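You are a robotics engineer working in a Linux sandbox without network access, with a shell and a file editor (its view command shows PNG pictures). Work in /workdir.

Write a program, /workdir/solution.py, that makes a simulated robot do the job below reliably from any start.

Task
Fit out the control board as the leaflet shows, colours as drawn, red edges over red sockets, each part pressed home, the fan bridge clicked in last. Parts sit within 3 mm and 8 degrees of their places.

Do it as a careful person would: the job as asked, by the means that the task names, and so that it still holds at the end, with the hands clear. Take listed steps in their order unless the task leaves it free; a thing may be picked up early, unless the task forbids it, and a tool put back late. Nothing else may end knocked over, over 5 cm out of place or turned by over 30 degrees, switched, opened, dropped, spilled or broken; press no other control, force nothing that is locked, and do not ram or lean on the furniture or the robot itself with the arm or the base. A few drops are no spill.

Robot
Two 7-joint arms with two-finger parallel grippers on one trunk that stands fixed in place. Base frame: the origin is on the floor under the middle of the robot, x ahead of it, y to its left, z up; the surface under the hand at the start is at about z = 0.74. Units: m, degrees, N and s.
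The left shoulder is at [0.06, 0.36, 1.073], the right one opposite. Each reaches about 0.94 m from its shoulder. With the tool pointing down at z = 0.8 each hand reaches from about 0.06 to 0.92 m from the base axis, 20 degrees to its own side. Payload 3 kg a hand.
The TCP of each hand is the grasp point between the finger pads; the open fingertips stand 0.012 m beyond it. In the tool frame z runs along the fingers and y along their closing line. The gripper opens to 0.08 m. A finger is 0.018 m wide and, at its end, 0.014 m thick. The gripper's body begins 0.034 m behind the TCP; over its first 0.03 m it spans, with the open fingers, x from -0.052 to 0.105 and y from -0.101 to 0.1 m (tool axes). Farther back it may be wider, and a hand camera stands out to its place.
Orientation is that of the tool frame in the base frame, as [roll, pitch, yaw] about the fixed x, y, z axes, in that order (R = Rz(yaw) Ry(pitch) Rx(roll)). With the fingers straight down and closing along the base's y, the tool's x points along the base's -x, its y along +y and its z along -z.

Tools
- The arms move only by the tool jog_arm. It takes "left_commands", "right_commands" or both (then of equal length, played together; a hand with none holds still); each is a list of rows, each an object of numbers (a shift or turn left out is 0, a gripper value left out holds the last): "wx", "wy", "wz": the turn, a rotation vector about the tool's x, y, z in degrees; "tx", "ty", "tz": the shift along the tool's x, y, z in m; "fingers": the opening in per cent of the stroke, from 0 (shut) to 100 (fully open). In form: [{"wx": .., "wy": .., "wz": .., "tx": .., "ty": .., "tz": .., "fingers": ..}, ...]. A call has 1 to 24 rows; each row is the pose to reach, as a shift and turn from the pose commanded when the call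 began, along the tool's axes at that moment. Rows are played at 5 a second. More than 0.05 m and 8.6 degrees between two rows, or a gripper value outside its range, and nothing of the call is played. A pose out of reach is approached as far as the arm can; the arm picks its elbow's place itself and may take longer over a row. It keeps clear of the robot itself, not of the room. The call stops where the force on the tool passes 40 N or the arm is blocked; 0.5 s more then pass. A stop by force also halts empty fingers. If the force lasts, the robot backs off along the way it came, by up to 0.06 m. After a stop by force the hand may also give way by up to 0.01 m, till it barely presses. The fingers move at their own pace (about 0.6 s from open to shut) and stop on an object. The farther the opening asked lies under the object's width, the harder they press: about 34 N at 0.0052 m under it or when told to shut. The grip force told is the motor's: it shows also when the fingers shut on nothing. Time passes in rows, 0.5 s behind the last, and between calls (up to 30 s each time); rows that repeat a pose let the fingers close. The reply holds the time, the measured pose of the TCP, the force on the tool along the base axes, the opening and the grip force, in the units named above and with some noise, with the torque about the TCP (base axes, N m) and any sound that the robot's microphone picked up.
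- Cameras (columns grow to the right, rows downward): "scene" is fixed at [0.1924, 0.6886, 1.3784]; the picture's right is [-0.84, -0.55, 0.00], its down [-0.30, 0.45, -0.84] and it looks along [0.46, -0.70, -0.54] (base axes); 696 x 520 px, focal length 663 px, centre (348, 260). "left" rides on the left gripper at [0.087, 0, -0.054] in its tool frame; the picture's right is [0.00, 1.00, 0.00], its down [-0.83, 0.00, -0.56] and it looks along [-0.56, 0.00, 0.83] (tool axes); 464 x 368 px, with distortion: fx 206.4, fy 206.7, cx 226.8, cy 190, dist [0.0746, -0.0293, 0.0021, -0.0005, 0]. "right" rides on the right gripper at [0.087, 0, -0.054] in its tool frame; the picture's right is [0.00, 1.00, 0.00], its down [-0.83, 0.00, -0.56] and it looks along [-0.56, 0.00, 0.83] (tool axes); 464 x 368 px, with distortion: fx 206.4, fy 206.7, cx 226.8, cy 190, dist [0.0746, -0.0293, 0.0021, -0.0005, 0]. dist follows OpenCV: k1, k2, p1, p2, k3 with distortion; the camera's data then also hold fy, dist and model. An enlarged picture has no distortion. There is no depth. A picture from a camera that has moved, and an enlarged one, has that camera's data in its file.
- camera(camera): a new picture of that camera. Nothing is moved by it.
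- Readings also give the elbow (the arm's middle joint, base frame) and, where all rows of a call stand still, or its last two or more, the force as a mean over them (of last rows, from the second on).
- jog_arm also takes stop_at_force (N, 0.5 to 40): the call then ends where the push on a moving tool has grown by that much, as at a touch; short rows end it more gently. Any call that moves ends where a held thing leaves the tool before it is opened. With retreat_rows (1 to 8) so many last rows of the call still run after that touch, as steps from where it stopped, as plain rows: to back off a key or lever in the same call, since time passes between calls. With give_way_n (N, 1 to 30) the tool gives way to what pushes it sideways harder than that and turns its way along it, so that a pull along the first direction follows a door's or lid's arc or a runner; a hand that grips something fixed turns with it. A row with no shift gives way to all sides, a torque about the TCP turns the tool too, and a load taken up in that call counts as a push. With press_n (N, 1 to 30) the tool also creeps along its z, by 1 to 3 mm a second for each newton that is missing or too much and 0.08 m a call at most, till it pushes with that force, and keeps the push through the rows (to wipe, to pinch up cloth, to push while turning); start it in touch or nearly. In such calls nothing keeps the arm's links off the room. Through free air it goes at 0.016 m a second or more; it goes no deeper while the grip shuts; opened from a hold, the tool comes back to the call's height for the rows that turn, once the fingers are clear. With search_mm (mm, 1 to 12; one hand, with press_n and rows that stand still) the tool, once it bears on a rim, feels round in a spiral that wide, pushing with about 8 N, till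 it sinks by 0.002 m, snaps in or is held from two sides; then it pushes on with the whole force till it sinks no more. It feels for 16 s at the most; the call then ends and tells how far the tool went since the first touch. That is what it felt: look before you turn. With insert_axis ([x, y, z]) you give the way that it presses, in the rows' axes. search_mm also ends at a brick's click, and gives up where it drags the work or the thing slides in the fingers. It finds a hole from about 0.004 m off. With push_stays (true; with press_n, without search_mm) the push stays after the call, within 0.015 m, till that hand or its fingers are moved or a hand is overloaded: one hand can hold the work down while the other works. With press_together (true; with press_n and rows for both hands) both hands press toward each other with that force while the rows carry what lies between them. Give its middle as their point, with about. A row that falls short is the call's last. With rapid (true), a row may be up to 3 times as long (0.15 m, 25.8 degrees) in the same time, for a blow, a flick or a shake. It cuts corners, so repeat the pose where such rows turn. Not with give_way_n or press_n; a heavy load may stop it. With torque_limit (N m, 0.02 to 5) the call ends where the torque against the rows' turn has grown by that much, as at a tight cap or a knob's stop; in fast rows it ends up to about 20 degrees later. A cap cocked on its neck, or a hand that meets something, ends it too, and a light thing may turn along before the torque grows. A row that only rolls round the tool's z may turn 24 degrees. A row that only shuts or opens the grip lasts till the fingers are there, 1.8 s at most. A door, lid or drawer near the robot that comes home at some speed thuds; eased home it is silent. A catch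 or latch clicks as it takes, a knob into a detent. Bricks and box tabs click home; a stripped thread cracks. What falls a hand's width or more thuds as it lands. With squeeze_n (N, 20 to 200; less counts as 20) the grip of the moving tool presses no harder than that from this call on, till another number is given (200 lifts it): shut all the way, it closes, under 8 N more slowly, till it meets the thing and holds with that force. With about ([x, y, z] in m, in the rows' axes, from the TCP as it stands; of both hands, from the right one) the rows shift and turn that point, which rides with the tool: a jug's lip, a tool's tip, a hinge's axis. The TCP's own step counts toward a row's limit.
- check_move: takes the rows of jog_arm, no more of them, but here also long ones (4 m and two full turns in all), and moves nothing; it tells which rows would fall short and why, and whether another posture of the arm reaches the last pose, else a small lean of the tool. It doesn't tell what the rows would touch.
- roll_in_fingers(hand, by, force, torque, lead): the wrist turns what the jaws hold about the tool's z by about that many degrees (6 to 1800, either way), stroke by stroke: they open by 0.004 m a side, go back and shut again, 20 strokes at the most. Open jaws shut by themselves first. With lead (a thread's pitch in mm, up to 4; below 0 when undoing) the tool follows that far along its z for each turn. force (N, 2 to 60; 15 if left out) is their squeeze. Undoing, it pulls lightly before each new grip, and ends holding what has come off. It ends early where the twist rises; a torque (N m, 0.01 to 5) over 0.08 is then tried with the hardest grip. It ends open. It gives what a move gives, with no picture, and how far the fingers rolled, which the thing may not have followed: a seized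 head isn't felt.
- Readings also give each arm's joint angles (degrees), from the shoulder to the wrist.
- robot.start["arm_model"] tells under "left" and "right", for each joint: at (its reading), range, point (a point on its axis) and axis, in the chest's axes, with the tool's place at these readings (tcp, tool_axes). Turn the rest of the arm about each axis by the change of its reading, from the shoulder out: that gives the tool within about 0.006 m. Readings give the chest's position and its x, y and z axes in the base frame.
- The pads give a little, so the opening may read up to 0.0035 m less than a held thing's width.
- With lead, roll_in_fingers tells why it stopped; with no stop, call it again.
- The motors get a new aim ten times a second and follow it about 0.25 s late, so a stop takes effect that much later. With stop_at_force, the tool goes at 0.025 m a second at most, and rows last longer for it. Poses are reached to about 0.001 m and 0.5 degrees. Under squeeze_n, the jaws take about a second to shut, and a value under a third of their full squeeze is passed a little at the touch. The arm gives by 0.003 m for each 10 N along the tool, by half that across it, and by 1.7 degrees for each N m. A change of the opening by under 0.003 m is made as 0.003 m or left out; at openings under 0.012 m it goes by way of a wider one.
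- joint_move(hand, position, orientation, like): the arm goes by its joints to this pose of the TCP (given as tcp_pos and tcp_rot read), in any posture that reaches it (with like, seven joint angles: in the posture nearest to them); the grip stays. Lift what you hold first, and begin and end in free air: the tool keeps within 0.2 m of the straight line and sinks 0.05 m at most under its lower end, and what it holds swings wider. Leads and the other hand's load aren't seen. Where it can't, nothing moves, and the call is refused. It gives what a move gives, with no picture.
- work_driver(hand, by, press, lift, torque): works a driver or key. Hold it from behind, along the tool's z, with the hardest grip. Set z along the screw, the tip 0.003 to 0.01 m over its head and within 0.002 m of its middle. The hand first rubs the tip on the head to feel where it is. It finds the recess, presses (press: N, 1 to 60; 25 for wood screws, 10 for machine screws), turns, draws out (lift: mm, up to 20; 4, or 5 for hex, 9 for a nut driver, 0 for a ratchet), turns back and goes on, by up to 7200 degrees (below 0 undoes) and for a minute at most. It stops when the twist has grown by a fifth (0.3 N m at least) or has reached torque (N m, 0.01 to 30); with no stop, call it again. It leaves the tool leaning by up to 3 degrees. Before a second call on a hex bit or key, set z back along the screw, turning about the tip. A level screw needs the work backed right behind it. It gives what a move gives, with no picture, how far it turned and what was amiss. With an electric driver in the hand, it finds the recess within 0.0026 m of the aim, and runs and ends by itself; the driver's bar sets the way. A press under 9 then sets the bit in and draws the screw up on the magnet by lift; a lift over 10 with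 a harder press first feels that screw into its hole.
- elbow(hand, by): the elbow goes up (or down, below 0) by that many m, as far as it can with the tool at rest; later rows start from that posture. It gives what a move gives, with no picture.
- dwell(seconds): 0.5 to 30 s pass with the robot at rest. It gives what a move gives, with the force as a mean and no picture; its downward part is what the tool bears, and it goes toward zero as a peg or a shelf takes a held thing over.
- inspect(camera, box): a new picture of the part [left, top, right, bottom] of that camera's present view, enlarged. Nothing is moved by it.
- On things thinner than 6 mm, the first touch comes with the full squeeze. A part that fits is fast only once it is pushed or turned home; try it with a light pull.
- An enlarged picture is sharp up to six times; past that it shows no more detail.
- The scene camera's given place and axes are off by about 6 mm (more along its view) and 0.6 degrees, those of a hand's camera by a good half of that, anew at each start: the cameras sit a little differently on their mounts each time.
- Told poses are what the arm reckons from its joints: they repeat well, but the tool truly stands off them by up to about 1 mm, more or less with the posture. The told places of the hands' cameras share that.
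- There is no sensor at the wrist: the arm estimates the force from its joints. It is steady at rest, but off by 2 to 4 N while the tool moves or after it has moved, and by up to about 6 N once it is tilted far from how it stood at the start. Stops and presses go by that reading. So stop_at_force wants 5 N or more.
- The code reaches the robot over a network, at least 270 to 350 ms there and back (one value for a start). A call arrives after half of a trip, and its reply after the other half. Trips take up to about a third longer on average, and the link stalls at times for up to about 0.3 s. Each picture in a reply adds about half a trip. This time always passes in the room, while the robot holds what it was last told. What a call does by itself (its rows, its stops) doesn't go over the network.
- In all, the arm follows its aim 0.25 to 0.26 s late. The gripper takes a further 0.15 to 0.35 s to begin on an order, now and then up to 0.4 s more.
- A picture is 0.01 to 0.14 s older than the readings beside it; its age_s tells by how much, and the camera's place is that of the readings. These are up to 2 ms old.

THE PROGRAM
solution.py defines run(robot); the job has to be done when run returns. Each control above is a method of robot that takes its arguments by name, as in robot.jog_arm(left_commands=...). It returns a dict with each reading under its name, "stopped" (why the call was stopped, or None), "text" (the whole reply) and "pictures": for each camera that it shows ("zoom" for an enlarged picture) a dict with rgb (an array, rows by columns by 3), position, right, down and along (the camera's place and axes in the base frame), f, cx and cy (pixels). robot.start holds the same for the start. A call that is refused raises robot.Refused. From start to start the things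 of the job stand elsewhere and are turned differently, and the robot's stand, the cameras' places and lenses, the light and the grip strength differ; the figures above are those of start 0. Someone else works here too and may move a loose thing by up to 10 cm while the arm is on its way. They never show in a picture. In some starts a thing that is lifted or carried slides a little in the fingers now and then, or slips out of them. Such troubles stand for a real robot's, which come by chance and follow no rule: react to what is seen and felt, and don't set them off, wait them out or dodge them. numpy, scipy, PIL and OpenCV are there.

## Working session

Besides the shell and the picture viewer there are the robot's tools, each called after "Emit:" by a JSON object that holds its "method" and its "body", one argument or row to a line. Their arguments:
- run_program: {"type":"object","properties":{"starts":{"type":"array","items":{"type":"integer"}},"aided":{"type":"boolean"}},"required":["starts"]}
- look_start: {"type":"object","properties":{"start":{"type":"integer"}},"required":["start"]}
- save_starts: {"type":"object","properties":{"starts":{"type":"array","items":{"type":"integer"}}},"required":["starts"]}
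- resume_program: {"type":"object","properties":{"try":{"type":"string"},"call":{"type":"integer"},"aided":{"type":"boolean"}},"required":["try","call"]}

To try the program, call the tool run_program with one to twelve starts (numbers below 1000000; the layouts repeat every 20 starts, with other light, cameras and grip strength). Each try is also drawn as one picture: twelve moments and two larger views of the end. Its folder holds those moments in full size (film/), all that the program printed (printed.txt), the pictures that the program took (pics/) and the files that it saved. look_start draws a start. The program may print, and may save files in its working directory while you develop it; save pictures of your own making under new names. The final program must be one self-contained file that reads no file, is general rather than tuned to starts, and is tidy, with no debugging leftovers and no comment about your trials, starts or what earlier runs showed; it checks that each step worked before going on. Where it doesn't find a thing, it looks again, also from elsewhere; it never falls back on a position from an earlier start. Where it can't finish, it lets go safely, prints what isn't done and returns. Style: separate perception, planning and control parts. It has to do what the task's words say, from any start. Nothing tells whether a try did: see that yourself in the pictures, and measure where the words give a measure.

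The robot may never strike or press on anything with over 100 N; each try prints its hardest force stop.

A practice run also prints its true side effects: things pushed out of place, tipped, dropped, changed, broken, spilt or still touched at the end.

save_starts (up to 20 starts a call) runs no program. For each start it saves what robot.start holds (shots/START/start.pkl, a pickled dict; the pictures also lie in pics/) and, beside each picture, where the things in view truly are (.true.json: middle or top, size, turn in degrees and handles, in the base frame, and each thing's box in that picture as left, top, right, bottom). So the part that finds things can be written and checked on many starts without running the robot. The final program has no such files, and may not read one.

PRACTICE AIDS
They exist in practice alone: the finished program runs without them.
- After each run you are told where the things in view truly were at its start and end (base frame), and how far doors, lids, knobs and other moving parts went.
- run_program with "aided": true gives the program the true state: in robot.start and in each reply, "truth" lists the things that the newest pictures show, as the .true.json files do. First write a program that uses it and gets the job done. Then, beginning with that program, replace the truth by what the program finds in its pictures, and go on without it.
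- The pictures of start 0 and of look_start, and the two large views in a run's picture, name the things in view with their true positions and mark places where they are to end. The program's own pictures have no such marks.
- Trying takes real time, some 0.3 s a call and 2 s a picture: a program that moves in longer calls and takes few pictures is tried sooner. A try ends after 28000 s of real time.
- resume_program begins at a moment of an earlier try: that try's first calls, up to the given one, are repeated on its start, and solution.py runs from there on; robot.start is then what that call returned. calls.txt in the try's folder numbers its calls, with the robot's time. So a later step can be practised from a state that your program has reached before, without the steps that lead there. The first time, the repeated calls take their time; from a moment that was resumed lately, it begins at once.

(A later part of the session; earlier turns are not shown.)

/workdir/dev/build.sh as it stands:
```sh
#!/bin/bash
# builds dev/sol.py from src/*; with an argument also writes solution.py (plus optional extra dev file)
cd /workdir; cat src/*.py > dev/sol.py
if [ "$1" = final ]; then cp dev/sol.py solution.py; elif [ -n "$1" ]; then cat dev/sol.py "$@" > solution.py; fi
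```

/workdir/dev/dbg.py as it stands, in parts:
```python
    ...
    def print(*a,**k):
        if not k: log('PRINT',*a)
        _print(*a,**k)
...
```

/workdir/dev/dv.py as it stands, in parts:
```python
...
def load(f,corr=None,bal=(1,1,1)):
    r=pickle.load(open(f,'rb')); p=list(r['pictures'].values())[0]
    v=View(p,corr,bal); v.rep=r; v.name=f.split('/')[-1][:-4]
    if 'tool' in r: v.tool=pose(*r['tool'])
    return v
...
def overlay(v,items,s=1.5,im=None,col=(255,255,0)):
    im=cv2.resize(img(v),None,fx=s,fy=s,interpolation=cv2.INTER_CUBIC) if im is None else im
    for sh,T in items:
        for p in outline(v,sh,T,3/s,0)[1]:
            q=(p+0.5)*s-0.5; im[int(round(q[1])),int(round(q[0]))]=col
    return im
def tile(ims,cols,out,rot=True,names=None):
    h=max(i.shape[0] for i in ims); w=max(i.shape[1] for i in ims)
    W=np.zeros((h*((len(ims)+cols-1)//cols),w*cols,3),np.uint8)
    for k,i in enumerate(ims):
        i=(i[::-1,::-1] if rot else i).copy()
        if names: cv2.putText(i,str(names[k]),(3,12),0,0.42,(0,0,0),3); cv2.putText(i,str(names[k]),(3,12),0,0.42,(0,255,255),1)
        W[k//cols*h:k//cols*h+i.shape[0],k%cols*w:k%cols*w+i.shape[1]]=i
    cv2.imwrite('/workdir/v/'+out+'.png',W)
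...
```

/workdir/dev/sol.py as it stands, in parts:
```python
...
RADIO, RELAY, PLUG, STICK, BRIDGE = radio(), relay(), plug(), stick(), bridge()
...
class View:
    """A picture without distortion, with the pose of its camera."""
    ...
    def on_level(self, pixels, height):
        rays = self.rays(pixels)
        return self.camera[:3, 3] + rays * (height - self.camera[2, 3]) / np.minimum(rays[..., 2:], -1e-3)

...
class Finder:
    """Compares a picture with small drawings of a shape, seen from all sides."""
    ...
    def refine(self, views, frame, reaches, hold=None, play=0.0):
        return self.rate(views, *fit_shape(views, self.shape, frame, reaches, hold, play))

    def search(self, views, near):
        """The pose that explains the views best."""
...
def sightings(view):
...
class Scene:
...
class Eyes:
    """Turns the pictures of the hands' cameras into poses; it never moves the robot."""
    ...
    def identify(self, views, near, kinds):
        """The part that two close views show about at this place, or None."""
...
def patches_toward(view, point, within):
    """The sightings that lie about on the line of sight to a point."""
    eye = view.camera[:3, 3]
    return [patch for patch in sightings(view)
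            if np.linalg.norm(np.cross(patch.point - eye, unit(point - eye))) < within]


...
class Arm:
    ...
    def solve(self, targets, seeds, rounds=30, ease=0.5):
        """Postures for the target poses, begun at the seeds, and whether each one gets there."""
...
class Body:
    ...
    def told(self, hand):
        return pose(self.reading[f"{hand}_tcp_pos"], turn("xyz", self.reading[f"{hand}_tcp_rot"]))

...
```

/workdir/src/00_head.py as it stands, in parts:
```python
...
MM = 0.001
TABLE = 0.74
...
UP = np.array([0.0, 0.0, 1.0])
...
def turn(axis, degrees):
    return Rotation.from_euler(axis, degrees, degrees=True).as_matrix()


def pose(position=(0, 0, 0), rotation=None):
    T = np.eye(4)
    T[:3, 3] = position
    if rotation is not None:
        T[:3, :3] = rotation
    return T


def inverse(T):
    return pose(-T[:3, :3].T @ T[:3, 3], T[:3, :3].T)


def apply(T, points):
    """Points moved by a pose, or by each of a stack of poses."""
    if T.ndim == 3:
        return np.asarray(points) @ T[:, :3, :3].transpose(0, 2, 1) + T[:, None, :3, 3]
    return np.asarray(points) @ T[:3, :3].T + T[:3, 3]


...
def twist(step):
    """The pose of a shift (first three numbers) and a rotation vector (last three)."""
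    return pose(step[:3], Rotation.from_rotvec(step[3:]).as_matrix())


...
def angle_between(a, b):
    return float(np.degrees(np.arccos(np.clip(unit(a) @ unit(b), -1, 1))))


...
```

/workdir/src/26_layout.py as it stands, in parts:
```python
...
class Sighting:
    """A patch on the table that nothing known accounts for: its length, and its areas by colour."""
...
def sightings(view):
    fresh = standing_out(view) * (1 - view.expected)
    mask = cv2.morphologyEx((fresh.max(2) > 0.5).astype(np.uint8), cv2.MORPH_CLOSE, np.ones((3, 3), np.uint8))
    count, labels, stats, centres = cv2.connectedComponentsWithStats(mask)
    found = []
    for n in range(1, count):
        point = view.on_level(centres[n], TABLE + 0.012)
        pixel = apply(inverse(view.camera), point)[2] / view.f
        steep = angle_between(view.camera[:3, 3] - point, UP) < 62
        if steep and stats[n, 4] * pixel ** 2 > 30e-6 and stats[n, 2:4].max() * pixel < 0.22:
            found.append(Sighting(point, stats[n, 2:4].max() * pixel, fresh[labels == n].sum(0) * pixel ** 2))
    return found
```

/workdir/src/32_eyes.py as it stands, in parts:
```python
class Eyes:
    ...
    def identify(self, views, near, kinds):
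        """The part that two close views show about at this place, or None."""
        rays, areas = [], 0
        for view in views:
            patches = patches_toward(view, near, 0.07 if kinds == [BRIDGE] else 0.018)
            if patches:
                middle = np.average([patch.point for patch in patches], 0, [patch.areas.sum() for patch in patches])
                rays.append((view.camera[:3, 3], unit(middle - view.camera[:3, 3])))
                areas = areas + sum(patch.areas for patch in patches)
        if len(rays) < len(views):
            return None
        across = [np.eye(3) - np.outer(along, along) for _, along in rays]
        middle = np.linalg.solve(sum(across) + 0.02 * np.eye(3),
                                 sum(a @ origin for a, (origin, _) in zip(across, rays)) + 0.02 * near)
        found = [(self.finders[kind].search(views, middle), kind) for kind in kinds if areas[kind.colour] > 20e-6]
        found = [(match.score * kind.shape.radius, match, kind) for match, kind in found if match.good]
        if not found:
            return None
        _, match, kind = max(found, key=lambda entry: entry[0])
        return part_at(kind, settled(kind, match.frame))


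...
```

```bash
cd /workdir && cat src/40_arm.py src/42_room.py src/44_plan.py; cat dev/dv.py
```

```text
# ======================================================================================
# Planning: the arms
# ======================================================================================

class Arm:
    """Kinematics of one arm; joint angles are in radians, one row for each posture."""

    EASY = np.radians([0, 0, 0, 120, 0, 65, -20])
    STIFFNESS = np.array([0.6, 0.15, 1.2, 0.1, 0.25, 0.1, 0.02])
    RADII = np.array([0.075] * 3 + [0.07, 0.06, 0.06, 0.06, 0.065] * 2 + [0.05, 0.055, 0.055])

    def __init__(self, model, chest):
        self.zero = np.radians(model["at"])
        self.low, self.high = np.radians(model["range"]).T
        self.points = apply(chest, model["point"])
        self.axes = unit(model["axis"]) @ chest[:3, :3].T
        self.tool = chest @ pose(model["tcp"], np.transpose(model["tool_axes"]))
        self.cross = np.cross(np.eye(3)[None], self.axes[:, None])

    def forward(self, angles):
        """The tool's poses, and the points and axes of all joints."""
        change = np.atleast_2d(angles) - self.zero
        link = np.tile(np.eye(4), (len(change), 1, 1))
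        step = link.copy()
        points, directions = np.zeros((2, len(change), 7, 3))
        for j, cross in enumerate(self.cross):
            points[:, j] = link[:, :3, :3] @ self.points[j] + link[:, :3, 3]
            directions[:, j] = link[:, :3, :3] @ self.axes[j]
            by = change[:, j, None, None]
            step[:, :3, :3] = np.eye(3) + np.sin(by) * cross + (1 - np.cos(by)) * (cross @ cross)
            step[:, :3, 3] = self.points[j] - step[:, :3, :3] @ self.points[j]
            link = link @ step
        return link @ self.tool, points, directions

    def strain(self, angles):
        """How awkward postures are: far from the easy one, or near the end of a joint's range."""
        spare = np.minimum(angles - self.low, self.high - angles)
        return (self.STIFFNESS * (angles - self.EASY) ** 2 + 12 * np.maximum(0.45 - spare, 0) ** 2).sum(-1)

    def solve(self, targets, seeds, rounds=30, ease=0.5):
        """Postures for the target poses, begun at the seeds, and whether each one gets there."""
        angles = np.array(seeds, float)
        for n in range(rounds + 1):
            tools, points, directions = self.forward(angles)
            spin = Rotation.from_matrix(targets[:, :3, :3] @ tools[:, :3, :3].transpose(0, 2, 1)).as_rotvec()
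            error = np.concatenate([targets[:, :3, 3] - tools[:, :3, 3], 0.3 * spin], 1)
            if n == rounds:
                break
            lever = np.cross(directions, tools[:, None, :3, 3] - points)
            jacobian = np.concatenate([lever, 0.3 * directions], 2).transpose(0, 2, 1)
            slope = self.STIFFNESS * (angles - self.EASY)
            slope += 12 * (np.maximum(0.45 - self.high + angles, 0) - np.maximum(0.45 - angles + self.low, 0))
            drift = np.clip(-slope * ease, -0.15, 0.15) * (n < rounds - 6)
            wanted = error - np.einsum("nij,nj->ni", jacobian, drift)
            push = np.linalg.solve(jacobian @ jacobian.transpose(0, 2, 1) + 2e-4 * np.eye(6), wanted[..., None])
            step = drift + np.einsum("nij,ni->nj", jacobian, push[..., 0])
            step *= np.minimum(1, 0.5 / (np.abs(step).max(1, keepdims=True) + 1e-9))
            angles = np.clip(angles + step, self.low + 0.08, self.high - 0.08)
        return angles, np.linalg.norm(error, axis=1) < 1.5 * MM

    def postures(self, targets):
        """Several postures for each target pose, and their strains (endless where they fall short)."""
        seeds = np.tile(self.EASY, (6, 1))
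        seeds[:, [4, 6]] = np.radians(list(itertools.product((-45, 45), (-150, -45, 60))))
        angles, reached = self.solve(np.repeat(targets, len(seeds), 0), np.tile(seeds, (len(targets), 1)))
        strains = np.where(reached, self.strain(angles), np.inf)
        return angles.reshape(len(targets), -1, 7), strains.reshape(len(targets), -1)

    def follow(self, posture, target):
        """The posture for a pose near to that of a known posture, or None."""
        angles, reached = self.solve(target[None], posture[None], 14, 0.1)
        return angles[0] if reached[0] else None

    def spheres(self, angles):
        """The middles of the spheres that hold the links, for each posture; RADII gives their sizes."""
        tools, points, directions = self.forward(angles)
        shoulder, upper, elbow, wrist, flange = (points[:, j] for j in (1, 2, 3, 5, 6))
        middles = [shoulder + (upper - shoulder) * share for share in (0.3, 0.65, 1)]
        for sign in (-1, 1):
            middles += [elbow + (wrist - elbow) * share + sign * 0.05 * directions[:, 3 if share < 0.3 else 5]
                        for share in (0, 0.25, 0.5, 0.75, 1)]
        middles += [flange - tools[:, :3, 2] * back for back in (0.02, 0.07, 0.12)]
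        return np.stack(middles, 1)


# ======================================================================================
# Planning: room to move
# ======================================================================================

def clearance(things, points, radii=0.0, enough=0.03):
    """For each row of spheres, the least distance to any of the things, up to enough."""
    radii = np.broadcast_to(radii, points.shape[1])
    least = np.full(len(points), enough)
    if len(points) == 0:
        return least
    low, high = points.min(0) - radii[:, None] - enough, points.max(0) + radii[:, None] + enough
    for thing in things:
        corners = apply(thing.frame, thing.shape.corners)
        some = np.flatnonzero(((high > corners.min(0)) & (low < corners.max(0))).all(1))
        if len(some):
            local = apply(inverse(thing.frame), points[:, some])
            outside = np.maximum(np.abs(local - thing.shape.centre) - (thing.shape.high - thing.shape.centre), 0)
            rows, columns = np.nonzero(np.linalg.norm(outside, axis=2) - radii[some] < least[:, None])
            np.minimum.at(least, rows, thing.shape.gap(local[rows, columns]) - radii[some][columns])
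    return least


def finger_skin(boxes, spacing):
    """Points on the shut fingers, and the way that each moves as they open."""
    points = [Shape([piece]).skin(spacing) for piece in boxes]
    sides = np.repeat(np.sign(boxes[:, 1]), [len(some) for some in points])
    return np.concatenate(points), np.outer(sides, [0, 0.5, 0])


PALM_SKIN = PALM.skin(13 * MM)
FINGER_SKIN, TIP_SKIN = finger_skin(fingers(0).boxes, 4.5 * MM), finger_skin(fingers(0).boxes[::3], 6.2 * MM)


def finger_clearance(things, tools, openings, skin=FINGER_SKIN, enough=5 * MM):
    return clearance(things, apply(tools, skin[0] + skin[1] * np.reshape(openings, (-1, 1, 1))), 0, enough)


def gripper_clearance(things, tools, openings, enough=5 * MM):
    """For each pose of a gripper, its distance from the things; the palm is kept farther off than the fingers."""
    return np.minimum(finger_clearance(things, tools, openings, enough=enough),
                      clearance(things, apply(tools, PALM_SKIN), 3 * MM, enough))


def comfort(gap):
    """The worth of a gap: nothing is lost where it is wide, and all where it is too tight."""
    return np.where(gap < 1.2 * MM, -np.inf, -0.8 * ramp(gap, 4.5 * MM, 1.2 * MM) ** 2)


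# ======================================================================================
# Planning: grips
# ======================================================================================

@dataclass(eq=False)
class Grip:
    """The tool's pose in the frame of a part, the width between the pads there, and how good the hold is."""
    tool: np.ndarray
    width: float
    merit: float = 0.0

    @property
    def opening(self):
        return float(opening_for(self.width))


def opening_for(width):
    return np.maximum(width + 7 * MM, 14 * MM)


def on_pad(x, z):
    return (np.abs(x) < 7.6 * MM) & (z > -4 * MM) & (z < 11 * MM)


def grips_across(kind, hold, axis):
    """All ways to close the fingers square on two faces of one box of a part."""
    middle, half = hold[:3], hold[3:6]
    ticks = [[0] if k == axis else np.arange(-h + 0.4 * MM, h, 0.8 * MM) for k, h in enumerate(half)]
    face = np.stack(np.meshgrid(*ticks), -1).reshape(-1, 3)
    skin = kind.shape.skin(1.5 * MM) - middle
    wider = skin[np.abs(skin[:, axis]) > half[axis] + 0.7 * MM]
    places = np.stack(np.meshgrid(np.arange(-12, 13, 2), [0], np.arange(-26, 11, 1.5)), -1).reshape(-1, 3) * MM
    closing = np.eye(3)[axis]
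    for degrees in range(0, 360, 15):
        rotation = axes(closing, np.roll(closing, 1)) @ turn("y", degrees)
        area = 0.64 * on_pad(*((face @ rotation)[:, k] - places[:, k, None] for k in (0, 2))).sum(1)
        x, z = ((wider @ rotation)[:, k] - places[:, k, None] for k in (0, 2))
        in_the_way = ((np.abs(x) < 10.8 * MM) & (z < FINGERTIP + 2 * MM)).any(1)
        too_deep = (skin @ rotation)[:, 2].min() - places[:, 2] < -28 * MM
        for n in np.flatnonzero((area > 8) & ~in_the_way & ~too_deep):
            tool = pose(middle + rotation @ places[n], rotation)
            off_centre = abs((tool[:3, 3] - kind.shape.centre) @ rotation[:, 0])
            yield tool, 2 * half[axis], np.sqrt(min(area[n], 120) / 120) - 12 * off_centre


@functools.cache
def square_grips(kind):
    """Tool poses, widths and merits of all grips that lie flat on a part."""
    found = [grip for hold in kind.holds for axis in range(3) if 2 * hold[3 + axis] < STROKE - 12 * MM
             for grip in grips_across(kind, hold, axis)]
    return tuple(map(np.array, zip(*found)))


def rough_grips(part):
    """The same for grips from about above that need not lie flat: the part turns as the jaws shut."""
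    skin, found = part.shape.skin(part.shape.radius / 12) - part.shape.centre, []
    for yaw, tilt, lean in itertools.product(range(0, 180, 10), (0, -15, 15, -30, 30), (0, -8, 8, -16, 16, -24, 24)):
        rotation = part.frame[:3, :3].T @ turn("z", yaw) @ DOWN @ turn("yx", (tilt, lean))
        askew = np.degrees(np.arccos(min(np.abs(rotation[:, 1]).max(), 1)))
        x, y, z = (skin @ rotation).T
        for aside, back in itertools.product(np.array([0, -3, 3]) * MM, np.arange(2, 16, 3) * MM) if askew < 36 else ():
            between = (np.abs(x - aside) < 9.5 * MM) & (z + back < FINGERTIP + MM)
            touched = on_pad(x - aside, z + back)
            if touched.sum() < 20:
                continue
            low, high = y[between].min(), y[between].max()
            missed = max(y[touched].min() - low, high - y[touched].max())
            if missed < 2 * MM and high - low < STROKE - 12 * MM:
                tool = pose(part.shape.centre + rotation @ [aside, (low + high) / 2, -back], rotation)
                found.append((tool, high - low, 0.6 - (askew / 30) ** 2 - 40 * (back + abs(aside)) - 200 * missed))
    return tuple(map(np.array, zip(*found)))


def best_of_each(keys, scores):
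    """The numbers of the best among those with like keys, the best first."""
    order = np.argsort(-scores)[:np.isfinite(scores).sum()]
    if len(order) == 0:
        return order
    return order[np.sort(np.unique(np.rint(keys[order]).astype(int), axis=0, return_index=True)[1])]


def turn_keys(tools):
    return 20 * np.reshape(tools[:, :3, :3], (len(tools), 9))


def lean_of(tools):
    """How far tools point away from straight down, in degrees."""
    return np.degrees(np.arccos(np.clip(-tools[..., 2, 2], -1, 1)))


def seen_from(frame, things):
    return [Thing(thing.shape, inverse(frame) @ thing.frame) for thing in things]


def clear_grips(grips, rate, things):
    """The best grips of each orientation and depth that keep clear of things given in the part's frame.

    rate(tools) gives what each pose is worth besides its hold and its room.
    """
    tools, widths, merits = grips
    merits = merits + rate(tools)
    tools, widths, merits = (values[np.isfinite(merits)] for values in (tools, widths, merits))
    depths = (tools[:, :3, 3] * tools[:, :3, 2]).sum(1)
    chosen = best_of_each(np.column_stack([turn_keys(tools), depths / (2.2 * MM), widths / (4 * MM)]),
                          merits + comfort(finger_clearance(things, tools, opening_for(widths), TIP_SKIN)))
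    tools = np.concatenate([tools[chosen], tools[chosen] @ HALF_TURN])
    widths, merits = np.tile(widths[chosen], 2), np.tile(merits[chosen], 2)
    merits = merits + comfort(np.minimum(finger_clearance(things, tools, widths),
                                         gripper_clearance(things, tools, opening_for(widths))))
    return [Grip(tools[n], widths[n], merits[n]) for n in np.argsort(-merits) if np.isfinite(merits[n])]


def unlike(grips, scores=None):
    """The best grip of each orientation, the best first."""
    scores = np.array([grip.merit for grip in grips] if scores is None else scores)
    return best_of_each(turn_keys(np.reshape([grip.tool for grip in grips], (-1, 4, 4))), scores)


# ======================================================================================
# Planning: picks, hand-overs and routes
# ======================================================================================

HOVER = 0.07
STRAIN_COST = 0.12


@dataclass
class Stance:
    """A pose of a hand, with the postures there and at HOVER behind it."""
    hand: str
    tool: np.ndarray
    posture: np.ndarray
    hover: np.ndarray
    strain: float


@dataclass
class Meeting:
    """Where one hand shows a part and the other takes it from its top."""
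    giver: Stance
    taker: Stance
    top: Grip
    merit: float


@dataclass
class Pick:
    stance: Stance
    grip: Grip
    merit: float


def upright_worth(limit, cost):
    """Rates tool poses in a part's frame by how straight they come down on its top."""
    return lambda tools: np.where(lean_of(tools) < limit, -cost * lean_of(tools) / 15, -np.inf)


def from_above(tools):
    """Rates tool poses by how straight they come down on the table."""
    return np.where(lean_of(tools) < 58, -0.25 * (lean_of(tools) / 45) ** 2, -np.inf)


class Planner:
    def __init__(self, arms, scene):
        self.arms, self.scene = arms, scene
        self.rests = {hand: self.stances(hand, [pose([0.36, SIDE[hand] * 0.4, 1.03], DOWN)], [])[0].posture
                      for hand in HANDS}
        self.resting = {hand: self.limbs(hand, self.rests[hand]) for hand in HANDS}

    def stances(self, hand, tools, things):
        """For each pose, the easiest stance whose links keep clear of the things, or None."""
        arm, tools = self.arms[hand], np.array(tools)
        angles, strains = arm.postures(tools)
        gaps = clearance(things, arm.spheres(angles.reshape(-1, 7)), arm.RADII).reshape(strains.shape)
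        strains = np.where(gaps > 5 * MM, strains + 2 * ramp(gaps, 0.03, 0), np.inf)
        rows, best = np.arange(len(tools)), strains.argmin(1)
        hovers, reached = arm.solve(backed(tools, HOVER), angles[rows, best], 14, 0.1)
        reached &= np.isfinite(strains[rows, best]) & (clearance(things, arm.spheres(hovers), arm.RADII) > 5 * MM)
        return [Stance(hand, tools[n], angles[n, best[n]], hovers[n], strains[n, best[n]]) if reached[n] else None
                for n in rows]

    def seats(self, kind, socket):
        frame = self.scene.socket(socket)
        return [frame, frame @ HALF_TURN] if kind.either_way else [frame]

    def seating(self, hand, kind, grip, socket):
        """The easiest stance that sets a part held like this into its socket, or None."""
        if lean_of(grip.tool) > 34 or abs(grip.tool[2, 1]) > 0.2:
            return None
        things = self.scene.obstacles()
        tools = np.array([seat @ grip.tool for seat in self.seats(kind, socket)])
        tools = tools[gripper_clearance(things, tools, grip.width + 3 * MM) > 0.3 * MM]
        found = [stance for stance in self.stances(hand, tools, things) if stance] if len(tools) else []
        return min(found, key=lambda stance: stance.strain, default=None)

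    def tops(self, kind, socket):
        """The grips straight from above with which a part can be seated."""
        def rate(tools):
            off_centre = np.abs(((tools[:, :3, 3] - kind.shape.centre) * tools[:, :3, 0]).sum(1))
            return np.where(off_centre < 1.1 * MM, upright_worth(1, 0)(tools), -np.inf)
        found = clear_grips(square_grips(kind), rate, seen_from(self.scene.socket(socket), self.scene.obstacles()))
        return [grip for grip in found if grip.merit > found[0].merit - 0.5]

    def meeting(self, hand, grip, top):
        """The easiest place and orientation for passing a part to the other hand, or None."""
        giving, taking = grip.tool[:3, 2], top.tool[:3, 2]
        own = axes(giving + taking + 1e-3 * top.tool[:3, 0], giving - taking)
        across = axes(-UP, [0, -SIDE[hand], 0])
        turns = [turn("zx", (yaw, pitch)) @ across @ turn("z", roll) @ own.T for roll in range(0, 360, 30)
                 for yaw, pitch in ((0, 0), (25, 0), (-25, 0), (0, 20), (0, -20))]
        things, found = self.scene.obstacles(), []
        for x, y, height in ((-0.17, -0.04, 0.13), (-0.17, -0.07, 0.2), (-0.05, -0.1, 0.27)):
            place = apply(self.scene.board.frame, [x, y, height])
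            frames = np.array([pose(place, rotation) for rotation in turns])
            for held, back in ((grip, 0), (grip, HOVER), (top, 0), (top, HOVER)):
                frames = frames[gripper_clearance(things, backed(frames @ held.tool, back), STROKE, 0.03) > 0.025]
            if len(frames):
                pairs = zip(self.stances(hand, frames @ grip.tool, things),
                            self.stances(OTHER[hand], frames @ top.tool, things))
                found += [Meeting(giver, taker, top, -STRAIN_COST * (giver.strain + taker.strain) - height)
                          for giver, taker in pairs if giver and taker]
            if any(meeting.merit > -0.7 for meeting in found):
                break
        return max(found, key=lambda meeting: meeting.merit, default=None)

    def handover(self, hand, kind, grip, socket):
        """The best way to pass a part that is held like this on to the other hand, or None."""
        tops, found = self.tops(kind, socket), []
        if not tops:
            return None
        tools, widths = np.array([top.tool for top in tops]), np.array([top.width for top in tops])
        giver = gripper_at(grip.tool, grip.width)[:1] + gripper_at(grip.tool, grip.opening)
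        gaps = np.minimum(finger_clearance(giver, tools, widths), gripper_clearance(giver, tools, opening_for(widths)))
        scores = np.array([top.merit for top in tops]) + comfort(gaps + 0.8 * MM)
        for n in unlike(tops, scores):
            if found and scores[n] < max(merit for merit, _ in found) + 0.4:
                break
            seating = self.seating(OTHER[hand], kind, tops[n], socket)
            meeting = seating and self.meeting(hand, grip, tops[n])
            if meeting:
                found.append((scores[n] + meeting.merit - STRAIN_COST * seating.strain, meeting))
        return max(found, key=lambda pair: pair[0], default=(0, None))[1]

    def picks(self, part, grips):
        """The best of the grips that a hand can reach, the best first."""
        things, found = self.scene.obstacles(part), []
        grips = [grips[n] for n in unlike(grips)[:20]]
        for hand in HANDS if grips else ():
            stances = self.stances(hand, [part.frame @ grip.tool for grip in grips], things + self.resting[OTHER[hand]])
            found += [Pick(stance, grip, grip.merit - STRAIN_COST * stance.strain)
                      for stance, grip in zip(stances, grips) if stance]
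        return sorted(found, key=lambda pick: -pick.merit)

    def direct_pick(self, part, socket):
        """The best pick after which the same hand can seat the part, or None."""
        things, found = self.scene.obstacles(part), []
        for seat in self.seats(part.kind, socket):
            grips = clear_grips(square_grips(part.kind),
                                lambda tools: from_above(part.frame @ tools) + upright_worth(31, 0.15)(tools),
                                seen_from(part.frame, things) + seen_from(seat, things))
            for pick in self.picks(part, grips)[:6]:
                seating = self.seating(pick.stance.hand, part.kind, pick.grip, socket)
                if seating:
                    found.append(Pick(pick.stance, pick.grip, pick.merit - STRAIN_COST * seating.strain))
        return max(found, key=lambda pick: pick.merit, default=None)

    def passing_pick(self, part, socket):
        """The best pick after which the other hand can take the part over, or None."""
        around, grips = seen_from(part.frame, self.scene.obstacles(part)), []
        for top in self.tops(part.kind, socket):
            def rate(tools):
                apart = tools[:, :3, 2] @ top.tool[:3, 2] < 0.1
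                return np.where(apart, top.merit - 1, -np.inf) + from_above(part.frame @ tools)
            taker = gripper_at(top.tool, top.width)[:1] + gripper_at(top.tool, top.opening)
            grips += clear_grips(square_grips(part.kind), rate, around + taker)
        for pick in self.picks(part, grips)[:5]:
            if self.handover(pick.stance.hand, part.kind, pick.grip, socket):
                return pick
        return None

    def any_pick(self, part):
        """The best pick that merely lifts the part, or None."""
        around = seen_from(part.frame, self.scene.obstacles(part))
        grips = [grip for some in (square_grips(part.kind), rough_grips(part)) if some
                 for grip in clear_grips(some, lambda tools: from_above(part.frame @ tools), around)]
        return next(iter(self.picks(part, grips)), None)

    def pick(self, part, socket):
        """A pick that leads on to the socket if there is a good one, else one to move the part to a better place."""
        found = None
        for plan, worth in ((self.direct_pick, 0.3), (self.passing_pick, 0), (lambda *_: self.any_pick(part), -1)):
            if found is None or found.merit < worth + 0.5:
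                pick = plan(part, socket)
                if pick and (found is None or pick.merit + worth > found.merit):
                    found = Pick(pick.stance, pick.grip, pick.merit + worth)
        return found

    def free_spots(self):
        """Places on the table with room all round, the best first."""
        spots = apply(self.scene.board.frame, lattice((-400, 400), (-150, 60), 10, 20))
        room = clearance(self.scene.things(), spots[:, None], enough=0.075)
        room = np.minimum(room, clearance([self.scene.leaflet], spots[:, None], enough=0.15) / 2)
        worth = room - 0.04 * np.linalg.norm(spots - apply(self.scene.board.frame, [0, -0.03, 0]), axis=1)
        return spots[best_of_each(spots / 0.06, worth)]

    def putting_down(self, hand, kind, grip):
        """The stance that lays a held part on a free spot, upright if it can be, or None."""
        things, ways = self.scene.obstacles(), kind.shape.ways_down()
        downs = [unit(way + share * unit(grip.tool[:3, 2] - way)) for way in ways for share in (0, 0.3)]
        costs = [angle_between(down, grip.tool[:3, 2]) + 25 * (n % 2) - 45 * (down[2] < -0.99) + 60 * abs(
            down @ grip.tool[:3, 1]) for n, down in enumerate(downs)]
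        for down in (downs[n] for n in np.argsort(costs)[:5]):
            level = DOWN @ axes(grip.tool[:3, 1], down).T
            height = -(kind.shape.corners @ level.T)[:, 2].min()
            rest = pose([*-(level @ kind.shape.centre)[:2], height], level)
            frames = np.array([pose([*spot[:2], TABLE], turn("z", yaw)) @ rest
                               for spot in self.free_spots()[:12] for yaw in (0, 90, 180, 270)])
            gaps = np.minimum(gripper_clearance(things, frames @ grip.tool, grip.opening + 6 * MM),
                              clearance(self.scene.things(), apply(frames, kind.shape.skin(6 * MM)), 15 * MM))
            clear = np.flatnonzero(gaps > 0.8 * MM)
            stances = self.stances(hand, frames[clear] @ grip.tool, things) if len(clear) else []
            found = [(stance.strain + 0.05 * n, stance) for n, stance in zip(clear, stances) if stance]
            if found:
                return min(found, key=lambda pair: pair[0])[1]
        return None

    def viewpoints(self, hand, point, ways):
        """Postures whose camera has a free sight of a point, with their yaws; ways are (yaw, tilt, distance)."""
        things = self.scene.obstacles()
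        cameras = np.array([pose(point, turn("yz", (tilt, yaw)) @ DOWN @ MOUNT[:3, :3]) @ pose([0, 0, -away])
                            for yaw, tilt, away in ways])
        tools = cameras @ inverse(MOUNT)
        sight = point + unit(cameras[:, None, :3, 3] - point) * np.arange(0.03, 0.15, 0.006)[:, None]
        free = (gripper_clearance(things, tools, STROKE, 0.03) > 0.02) & (clearance(things, sight) > 2 * MM)
        return [(stance.posture, way[0]) for stance, way, clear in zip(self.stances(hand, tools, things), ways, free)
                if stance and clear]

    def limbs(self, hand, posture, opening=STROKE):
        """An arm as things to keep clear of."""
        arm = self.arms[hand]
        links = [np.r_[middle, [0.85 * radius] * 3, 0, NONE] for middle, radius in zip(arm.spheres(posture)[0], arm.RADII)]
        return [Thing(Shape(links), np.eye(4))] + gripper_at(arm.forward(posture)[0][0], opening)

    def routes(self, hand, start, goal, opening, load, others):
        """Lists of postures that lead from start to goal well clear of everything, the shortest first."""
        arm, things = self.arms[hand], self.scene.obstacles() + others

        def gaps(postures):
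            tools = arm.forward(postures)[0]
            gap = np.minimum(gripper_clearance(things, tools, opening, 0.03),
                             clearance(things, arm.spheres(postures), arm.RADII))
            if load:
                skin = load.kind.shape.skin(8 * MM)
                gap = np.minimum(gap, clearance(things, apply(tools @ inverse(load.grip.tool), skin)))
            return gap, tools[:, :3, 3]

        def raised(posture, height):
            tool = arm.forward(posture)[0][0]
            for inward in (0.04, 0.1, 0):
                found = arm.follow(posture, shifted(tool, [-inward, 0, max(0.05, TABLE + height - tool[2, 3])]))
                if found is not None:
                    return found
            return posture

        ends, places = gaps(np.array([start, goal]))
        low, high = ([raised(posture, height) for posture in (start, goal)] for height in (0.22, 0.36))
        rest = self.rests[hand]
        for stops in ([], low[1:], low[:1], low, high, [rest], [low[0], rest, low[1]], [high[0], rest, high[1]]):
            legs = zip([start] + stops, stops + [goal])
            gap, path = gaps(np.concatenate([np.linspace(a, b, int(np.abs(b - a).max() / 0.07) + 6) for a, b in legs]))
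            allowed = (ends - 3 * MM) + 0.12 * np.linalg.norm(path[:, None] - places, axis=2)
            if (gap >= np.minimum(allowed.min(1), 0.022)).all():
                yield stops + [goal]
import pickle,glob,sys,time
from sol import *
np.set_printoptions(precision=2,suppress=True,linewidth=200)
def load(f,corr=None,bal=(1,1,1)):
    r=pickle.load(open(f,'rb')); p=list(r['pictures'].values())[0]
    v=View(p,corr,bal); v.rep=r; v.name=f.split('/')[-1][:-4]
    if 'tool' in r: v.tool=pose(*r['tool'])
    return v
def img(v): return np.clip(v.rgb[:,:,::-1]*255,0,255).astype(np.uint8).copy()
def rect(v,T,xr,yr,z,s=5,grid=10):
    xs=np.arange(xr[0],xr[1],1/s); ys=np.arange(yr[1],yr[0],-1/s)
    P=np.stack(list(np.meshgrid(xs,ys))+[np.full((len(ys),len(xs)),z)],-1)*MM
    im=cv2.remap(img(v),v.pixels(P,T).astype(np.float32),None,cv2.INTER_CUBIC)
    o=im.copy()
    for x in np.arange(np.ceil(xr[0]/grid)*grid,xr[1],grid):
        u=int((x-xr[0])*s); cv2.line(o,(u,0),(u,len(ys)),(255,255,0),1); cv2.putText(im,'%d'%x,(u,10),0,0.35,(0,255,255),1)
    for y in np.arange(np.ceil(yr[0]/grid)*grid,yr[1],grid):
        u=int((yr[1]-y)*s); cv2.line(o,(0,u),(len(xs),u),(255,255,0),1); cv2.putText(im,'%d'%y,(0,u),0,0.35,(0,255,255),1)
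    return cv2.addWeighted(im,0.75,o,0.25,0)
def overlay(v,items,s=1.5,im=None,col=(255,255,0)):
    im=cv2.resize(img(v),None,fx=s,fy=s,interpolation=cv2.INTER_CUBIC) if im is None else im
    for sh,T in items:
        for p in outline(v,sh,T,3/s,0)[1]:
            q=(p+0.5)*s-0.5; im[int(round(q[1])),int(round(q[0]))]=col
    return im
def tile(ims,cols,out,rot=True,names=None):
    h=max(i.shape[0] for i in ims); w=max(i.shape[1] for i in ims)
    W=np.zeros((h*((len(ims)+cols-1)//cols),w*cols,3),np.uint8)
    for k,i in enumerate(ims):
        i=(i[::-1,::-1] if rot else i).copy()
        if names: cv2.putText(i,str(names[k]),(3,12),0,0.42,(0,0,0),3); cv2.putText(i,str(names[k]),(3,12),0,0.42,(0,255,255),1)
        W[k//cols*h:k//cols*h+i.shape[0],k%cols*w:k%cols*w+i.shape[1]]=i
    cv2.imwrite('/workdir/v/'+out+'.png',W)
def unpv(L):
    out=[]
    for d in L:
        T=d['told']; v=View(dict(rgb=d['rgb'],f=d['f'],cx=d['centre'][0]+.5,cy=d['centre'][1]+.5,position=T[:3,3],down=T[:3,1],along=T[:3,2]),inverse(T)@d['camera'],[255/200]*3)
        v.open=d['open'].astype(np.float32); v.expected=np.unpackbits(d['expected'])[:v.expected.size].reshape(v.expected.shape).astype(np.float32); v.hidden_by=[(Shape(b),F) for b,F in d['hidden']]; out.append(v)
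    return out
```

```bash
cd /workdir && dev/build.sh && cat runs/010_start0/log.txt | tail -30; ls runs/010_start0 runs/010_start0/pics | head -80
```

```text
  31.1 calib left [ 0.9 -2.2  1.8] [ 0.2 -0.6  0.3]
  52.9 calib right [2.5 2.1 0.4] [-0.3 -0.2  0.3]
  56.5   board o001_board [-2.   9.6  0.2] [ 0.  -0.  -0.2] s0.83
  56.5 sockets [0, 1, 3, 2, 4, 5, 6, 7, 9, 8, 10, 11] [684.55 -51.3  740.  ]
  56.5 SURVEY 0
  87.9 Traceback (most recent call last):
  File "solution.py", line 2096, in run
    try: _run(robot)
         ~~~~^^^^^^^
  File "solution.py", line 2009, in run
    fitter.survey(0)
    ~~~~~~~~~~~~~^^^
  File "solution.py", line 2046, in g
    r=f(self,*a,**k)
  File "solution.py", line 1854, in survey
    part = self.examine(patch.point + 0.012 * large * UP, kinds, round_number) if kinds else None
           ~~~~~~~~~~~~^^^^^^^^^^^^^^^^^^^^^^^^^^^^^^^^^^^^^^^^^^^^^^^^^^^^^^^
  File "solution.py", line 1824, in examine
    return self.eyes.identify(views, point, kinds)
           ~~~~~~~~~~~~~~~~~~^^^^^^^^^^^^^^^^^^^^^
  File "solution.py", line 2047, in g
    if after: after(self,r,*a,**k)
              ~~~~~^^^^^^^^^^^^^^^
  File "solution.py", line 2068, in _ident
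    if not r: pickle.dump((views,near,[k.name for k in kinds]),open(f+'.pkl','wb'))
              ~~~~~~~~~~~^^^^^^^^^^^^^^^^^^^^^^^^^^^^^^^^^^^^^^^^^^^^^^^^^^^^^^^^^^
_pickle.PicklingError: Can't pickle <class '<run_path>.View'>: import of module '<run_path>' failed

runs/010_start0:
calls.txt
film
film.png
log.txt
o001_board.jpg
o002_id.jpg
o002_id.pkl
pics
printed.txt
solution.py

runs/010_start0/pics:
000_left.json
000_left.png
000_right.json
000_right.png
000_scene.json
000_scene.png
005_right.json
005_right.png
009_zoom.json
009_zoom.png
012_zoom.json
012_zoom.png
016_zoom.json
016_zoom.png
018_zoom.json
018_zoom.png
020_zoom.json
020_zoom.png
024_zoom.json
024_zoom.png
027_zoom.json
027_zoom.png
031_zoom.json
031_zoom.png
033_zoom.json
033_zoom.png
035_zoom.json
035_zoom.png
038_zoom.json
038_zoom.png
042_left.json
042_left.png
045_left.json
045_left.png
049_right.json
049_right.png
051_right.json
051_right.png
053_right.json
053_right.png
056_right.json
056_right.png
059_zoom.json
059_zoom.png
061_zoom.json
061_zoom.png
```

```bash
cd /workdir && cat runs/010_start0/pics/059_zoom.json; cat >> dev/dv.py <<'E'
import json
def loadpng(f,corr=None,bal=(1,1,1)):
    p=json.load(open(f[:-4]+'.json')); p['rgb']=cv2.imread(f)[:,:,::-1].copy()
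    return View(p,corr,bal)
E
cat > dev/t15.py <<'E'
from dv import *
corr=twist(np.r_[np.array([2.5,2.1,0.4])*MM,np.radians([-0.3,-0.2,0.3])])
vs=[loadpng('/workdir/runs/010_start0/pics/%03d_zoom.png'%n,corr) for n in (59,61)]
tr=json.load(open(glob.glob('/workdir/shots/0/pics/*scene.true.json')[0]))
print([t for t in (tr if isinstance(tr,list) else tr['things']) if 'bridge' in str(t)])
for v in vs:
    print(v.f,v.size,[(s.point*1000,s.length,s.areas*1e6) for s in sightings(v)])
E
cd dev && python t15.py
```

```text
{"position": [0.731, -0.3133, 0.9462], "right": [0.576, 0.8174, 0.0049], "down": [0.6755, -0.4793, 0.5603], "along": [0.4604, -0.3194, -0.8282], "f": 433.7, "cx": 232.2, "cy": 191.3, "age_s": 0.097}[{'name': 'fan bridge', 'centre': [0.808, -0.375, 0.763], 'size': [0.168, 0.042, 0.046], 'yaw': -89.0, 'tilt': 0, 'foot_top_z': [0.74, 0.786], 'box': [346, 171, 402, 220]}]
433.7 [464 374] [(array([ 816.85, -364.42,  752.  ]), np.float64(0.17292650128033324), array([   0.  ,    0.  ,    0.  ,   31.69, 3723.66,   53.88,    0.  , 2495.47,    0.  ])), (array([1012.37, -355.16,  752.  ]), np.float64(0.04477781799002543), array([  0.  ,   0.  ,   0.  ,   0.  ,   0.  ,   0.  ,   0.  , 782.76,   0.  ])), (array([ 861.27, -565.24,  752.  ]), np.float64(0.038978254935359884), array([  0.  ,   0.  ,   0.  ,   0.  ,   0.  ,   0.  ,   0.  , 534.98,   0.  ]))]
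433.7 [464 374] [(array([ 818.11, -383.39,  752.  ]), np.float64(0.176276998301028), array([   0.  ,    1.47,    0.  ,   56.91, 3670.13,   23.24,    0.  , 2621.14,    0.  ])), (array([ 812.57, -239.08,  752.  ]), np.float64(0.029527083338694207), array([ 0. ,  0. ,  0. ,  0. ,  0. ,  0. ,  0. , 54.5,  0. ])), (array([ 845.88, -242.09,  752.  ]), np.float64(0.024649637344566606), array([ 0.  ,  0.  ,  0.  ,  0.  ,  0.  ,  0.  ,  0.  , 34.62,  0.  ])), (array([ 906.21, -247.54,  752.  ]), np.float64(0.06739455206277224), array([  0.  ,   0.  ,   0.  ,   0.  ,   0.  ,   0.  ,   0.  , 114.36,   0.  ])), (array([1013.17, -419.89,  752.  ]), np.float64(0.040384631457718534), array([  0.  ,   0.  ,   0.  ,   0.  ,   0.  ,   0.  ,   0.  , 519.32,   0.  ])), (array([ 876.97, -203.64,  752.  ]), np.float64(0.020608223254840692), array([  0.  ,   0.  ,   0.  ,   0.  ,   0.  ,   0.  ,   0.  , 153.52,   0.  ]))]
```

View /workdir/runs/010_start0/o002_id.jpg

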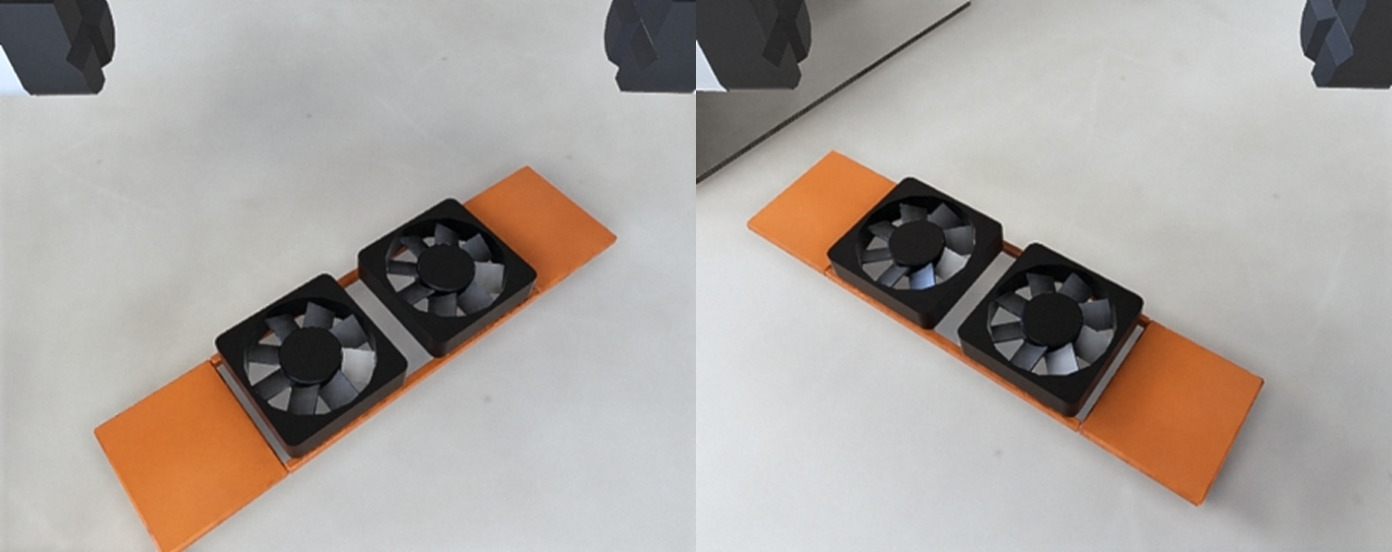

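```bash
cd /workdir && cat >> dev/t15.py <<'E'
F=Finder(BRIDGE.shape)
for mid in ([0.808,-0.375,0.763],[0.808,-0.375,0.775]):
    m=F.search(vs,np.array(mid)); print(m.support,m.colour,m.score,apply(m.frame,BRIDGE.shape.centre),angle_between(m.frame[:3,2],UP))
T=pose([0.808,-0.375,0.746],turn('z',-89))
m2=F.refine(vs,T,(12,8,6,4,3,2),play=0.7*MM); print(m2.support,m2.colour,m2.score,apply(m2.frame,BRIDGE.shape.centre))
tile([overlay(v,[(BRIDGE.shape,T)]) for mm in (m,m2) for v,T in zip(vs,mm.seen)],2,'a')
E
cd dev && python t15.py | tail -3
```

```text
0.897842278626553 0.8307891 0.3659293 [ 0.81 -0.38  0.76] 0.21278223725494697
0.8997853564186161 0.83083105 0.3664222 [ 0.81 -0.38  0.76] 0.23305378809728616
0.8978560962270864 0.8305414 0.3658906 [ 0.81 -0.38  0.76]
```

```bash
cd /workdir && cat > dev/t15.py <<'E'
from dv import *
np.set_printoptions(precision=4)
corr=twist(np.r_[np.array([2.5,2.1,0.4])*MM,np.radians([-0.3,-0.2,0.3])])
vs=[loadpng('/workdir/runs/010_start0/pics/%03d_zoom.png'%n,corr) for n in (59,61)]
rays=[(v.camera[:3,3],v.told[:3,2]) for v in vs]
across = [np.eye(3) - np.outer(along, along) for _, along in rays]
near=np.linalg.solve(sum(across),sum(a @ origin for a, (origin, _) in zip(across, rays))); print(near)
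e=Eyes(None,Scene())
f=e.finders[BRIDGE].search
def s(views,mid):
    m=f(views,mid); print(mid,m.support,m.colour,apply(m.frame,BRIDGE.shape.centre)); return m
e.finders[BRIDGE].search=s
print([len(patches_toward(v,near,0.07)) for v in vs])
print(e.identify(vs,near,[BRIDGE]))
E
cd dev && python t15.py | cut -c1-300
```

```text
[ 0.8322 -0.3813  0.7678]
[1, 1]
[ 0.829  -0.373   0.7259] 0.37605558601067146 0.35105622 [ 0.8182 -0.3945  0.7355]
None
```

```bash
cd /workdir && python - <<'E'
import re
p='src/26_layout.py'; s=open(p).read()
s=s.replace("""            found.append(Sighting(point, stats[n, 2:4].max() * pixel, fresh[labels == n].sum(0) * pixel ** 2))
""","""            points = view.on_level(np.argwhere(labels == n)[:, ::-1], TABLE + 0.012)
            point = np.average(points, 0, apply(inverse(view.camera), points)[:, 2] ** 3)
            found.append(Sighting(point, stats[n, 2:4].max() * pixel, fresh[labels == n].sum(0) * pixel ** 2))
""")
open(p,'w').write(s)
p='src/32_eyes.py'; s=open(p).read()
s=s.replace("""        middle = np.linalg.solve(sum(across) + 0.02 * np.eye(3),
                                 sum(a @ origin for a, (origin, _) in zip(across, rays)) + 0.02 * near)
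""","""        prior = np.diag([0.02, 0.02, 5 if kinds == [BRIDGE] else 0.02])
        middle = np.linalg.solve(sum(across) + prior, sum(a @ eye for a, (eye, _) in zip(across, rays)) + prior @ near)
""")
open(p,'w').write(s)
E
dev/build.sh dev/dbg.py; cd dev; python t15.py | cut -c1-200
```

```text
[ 0.8322 -0.3813  0.7678]
[1, 1]
[ 0.812  -0.3755  0.7683] 0.899804343306407 0.8303469 [ 0.8078 -0.3759  0.7634]
Thing(shape=<sol.Shape object at 0x7f9f458a3350>, frame=array([[ 0.0201,  0.9998,  0.0038,  0.8077],
       [-0.9998,  0.0201,  0.0004, -0.3759],
       [ 0.0003, -0.0038,  1.    ,  0.7461],
       [ 0.    ,  0.    ,  0.    ,  1.    ]]), kind=Kind(name='fan bridge', shape=<sol.Shape object at 0x7f9f458a3350>, colour=4, holds=[array([0.    , 0.    , 0.033 , 0.045 , 0.0209, 0.0071, 0.    , 
```

Emit:
{"method": "run_program", "body": {
  "starts": [0,4]
}}

```text
start 0: the program ran to its end; ended at 495 s after 259 calls; force stops 0; side effects: cb driver3 is still touched; picture: runs/011_start0/film.png
truly, at the start (base frame, m): stepper driver middle [0.81, 0.308, 0.749], turned 140.0 degrees; terminal plug middle [0.711, 0.244, 0.751], turned 55.0 degrees; relay middle [0.71, 0.125, 0.762], turned -131.0 degrees; stepper driver middle [0.508, 0.162, 0.749], turned -142.0 degrees; terminal plug middle [0.538, -0.042, 0.747], turned -77.0 degrees; stepper driver middle [0.587, 0.025, 0.749], turned -85.0 degrees; blade fuse middle [0.57, -0.216, 0.756], turned -86.0 degrees; stepper driver middle [0.738, -0.17, 0.752], turned -94.0 degrees; firmware stick middle [0.578, -0.319, 0.766], turned -86.0 degrees; radio module middle [0.674, -0.393, 0.75], turned -67.0 degrees; blade fuse middle [0.63, -0.263, 0.756], turned -86.0 degrees; fan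 bridge middle [0.808, -0.375, 0.763], turned -89.0 degrees; parts holder middle [0.665, 0.168, 0.746], turned -88.0 degrees; parts holder middle [0.602, -0.265, 0.748], turned -86.0 degrees; leaflet middle [0.889, -0.022, 0.873], turned -95.0 degrees
truly, at the end (base frame, m): stepper driver middle [0.81, 0.308, 0.749], turned 140.0 degrees; terminal plug middle [0.711, 0.244, 0.751], turned 55.0 degrees; relay middle [0.71, 0.125, 0.762], turned -131.0 degrees; stepper driver middle [0.725, -0.002, 0.771], turned -90.0 degrees; terminal plug middle [0.538, -0.042, 0.747], turned -77.0 degrees; stepper driver middle [0.701, -0.034, 0.769], turned -91.0 degrees; blade fuse middle [0.57, -0.216, 0.756], turned -86.0 degrees; stepper driver middle [0.361, -0.399, 1.011], turned -90.0 degrees; firmware stick middle [0.578, -0.319, 0.766], turned -86.0 degrees; radio module middle [0.674, -0.393, 0.75], turned -67.0 degrees; blade fuse middle [0.63, -0.263, 0.756], turned -86.0 degrees; fan bridge middle [0.808, -0.375, 0.763], turned -89.0 degrees; parts holder middle [0.602, -0.265, 0.748], turned -86.0 degrees
trouble: no free way for the right hand
trouble: no free way for the right hand
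trouble: the blue stepper driver is no longer where it was
trouble: no blue stepper driver was within reach
trouble: the blue stepper driver does not show between the fingers
trouble: the blue stepper driver does not show between the fingers
trouble: the blue stepper driver does not show between the fingers
trouble: the blue stepper driver does not show between the fingers
trouble: the blue stepper driver does not show between the fingers

start 4: the program ran to its end; ended at 421 s after 233 calls; force stops 0; side effects: cb driver1 is still touched; picture: runs/011_start4/film.png
truly, at the start (base frame, m): stepper driver middle [0.369, 0.056, 0.749], turned -60.0 degrees; terminal plug middle [0.373, -0.151, 0.747], turned -54.0 degrees; relay middle [0.29, -0.156, 0.748], turned -21.0 degrees; stepper driver middle [0.317, 0.094, 0.749], turned 5.0 degrees; terminal plug middle [0.465, 0.081, 0.747], turned -140.0 degrees; stepper driver middle [0.344, 0.286, 0.749], turned 100.0 degrees; blade fuse middle [0.333, -0.25, 0.756], turned -80.0 degrees; stepper driver middle [0.274, -0.075, 0.749], turned -155.0 degrees; firmware stick middle [0.35, -0.352, 0.766], turned -80.0 degrees; radio module middle [0.376, -0.067, 0.75], turned 114.0 degrees; blade fuse middle [0.397, -0.291, 0.756], turned -80.0 degrees; fan bridge middle [0.496, -0.304, 0.763], turned -94.0 degrees; parts holder middle [0.465, 0.185, 0.746], turned -90.0 degrees; parts holder middle [0.369, -0.296, 0.748], turned -80.0 degrees; leaflet middle [0.714, -0.104, 0.873], turned -90.0 degrees
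truly, at the end (base frame, m): stepper driver middle [0.369, 0.056, 0.749], turned -60.0 degrees; terminal plug middle [0.373, -0.151, 0.747], turned -54.0 degrees; relay middle [0.29, -0.156, 0.748], turned -21.0 degrees; stepper driver middle [0.525, -0.002, 0.771], turned -90.0 degrees; terminal plug middle [0.465, 0.081, 0.747], turned -140.0 degrees; stepper driver middle [0.362, 0.401, 1.015], turned -90.0 degrees; blade fuse middle [0.333, -0.25, 0.756], turned -80.0 degrees; stepper driver middle [0.524, -0.035, 0.775], turned -89.0 degrees; firmware stick middle [0.35, -0.352, 0.766], turned -80.0 degrees; radio module middle [0.376, -0.067, 0.75], turned 114.0 degrees; blade fuse middle [0.397, -0.291, 0.756], turned -80.0 degrees; fan bridge middle [0.496, -0.304, 0.763], turned -94.0 degrees; parts holder middle [0.369, -0.296, 0.748], turned -80.0 degrees; parts holder middle [0.465, 0.185, 0.746], turned -90.0 degrees
trouble: the blue stepper driver does not show between the fingers
trouble: the blue stepper driver does not show between the fingers
trouble: the blue stepper driver does not show between the fingers
trouble: the blue stepper driver does not show between the fingers
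trouble: the blue stepper driver does not show between the fingers
trouble: the blue stepper driver does not show between the fingers
trouble: the blue stepper driver does not show between the fingers
trouble: the blue stepper driver does not show between the fingers
```

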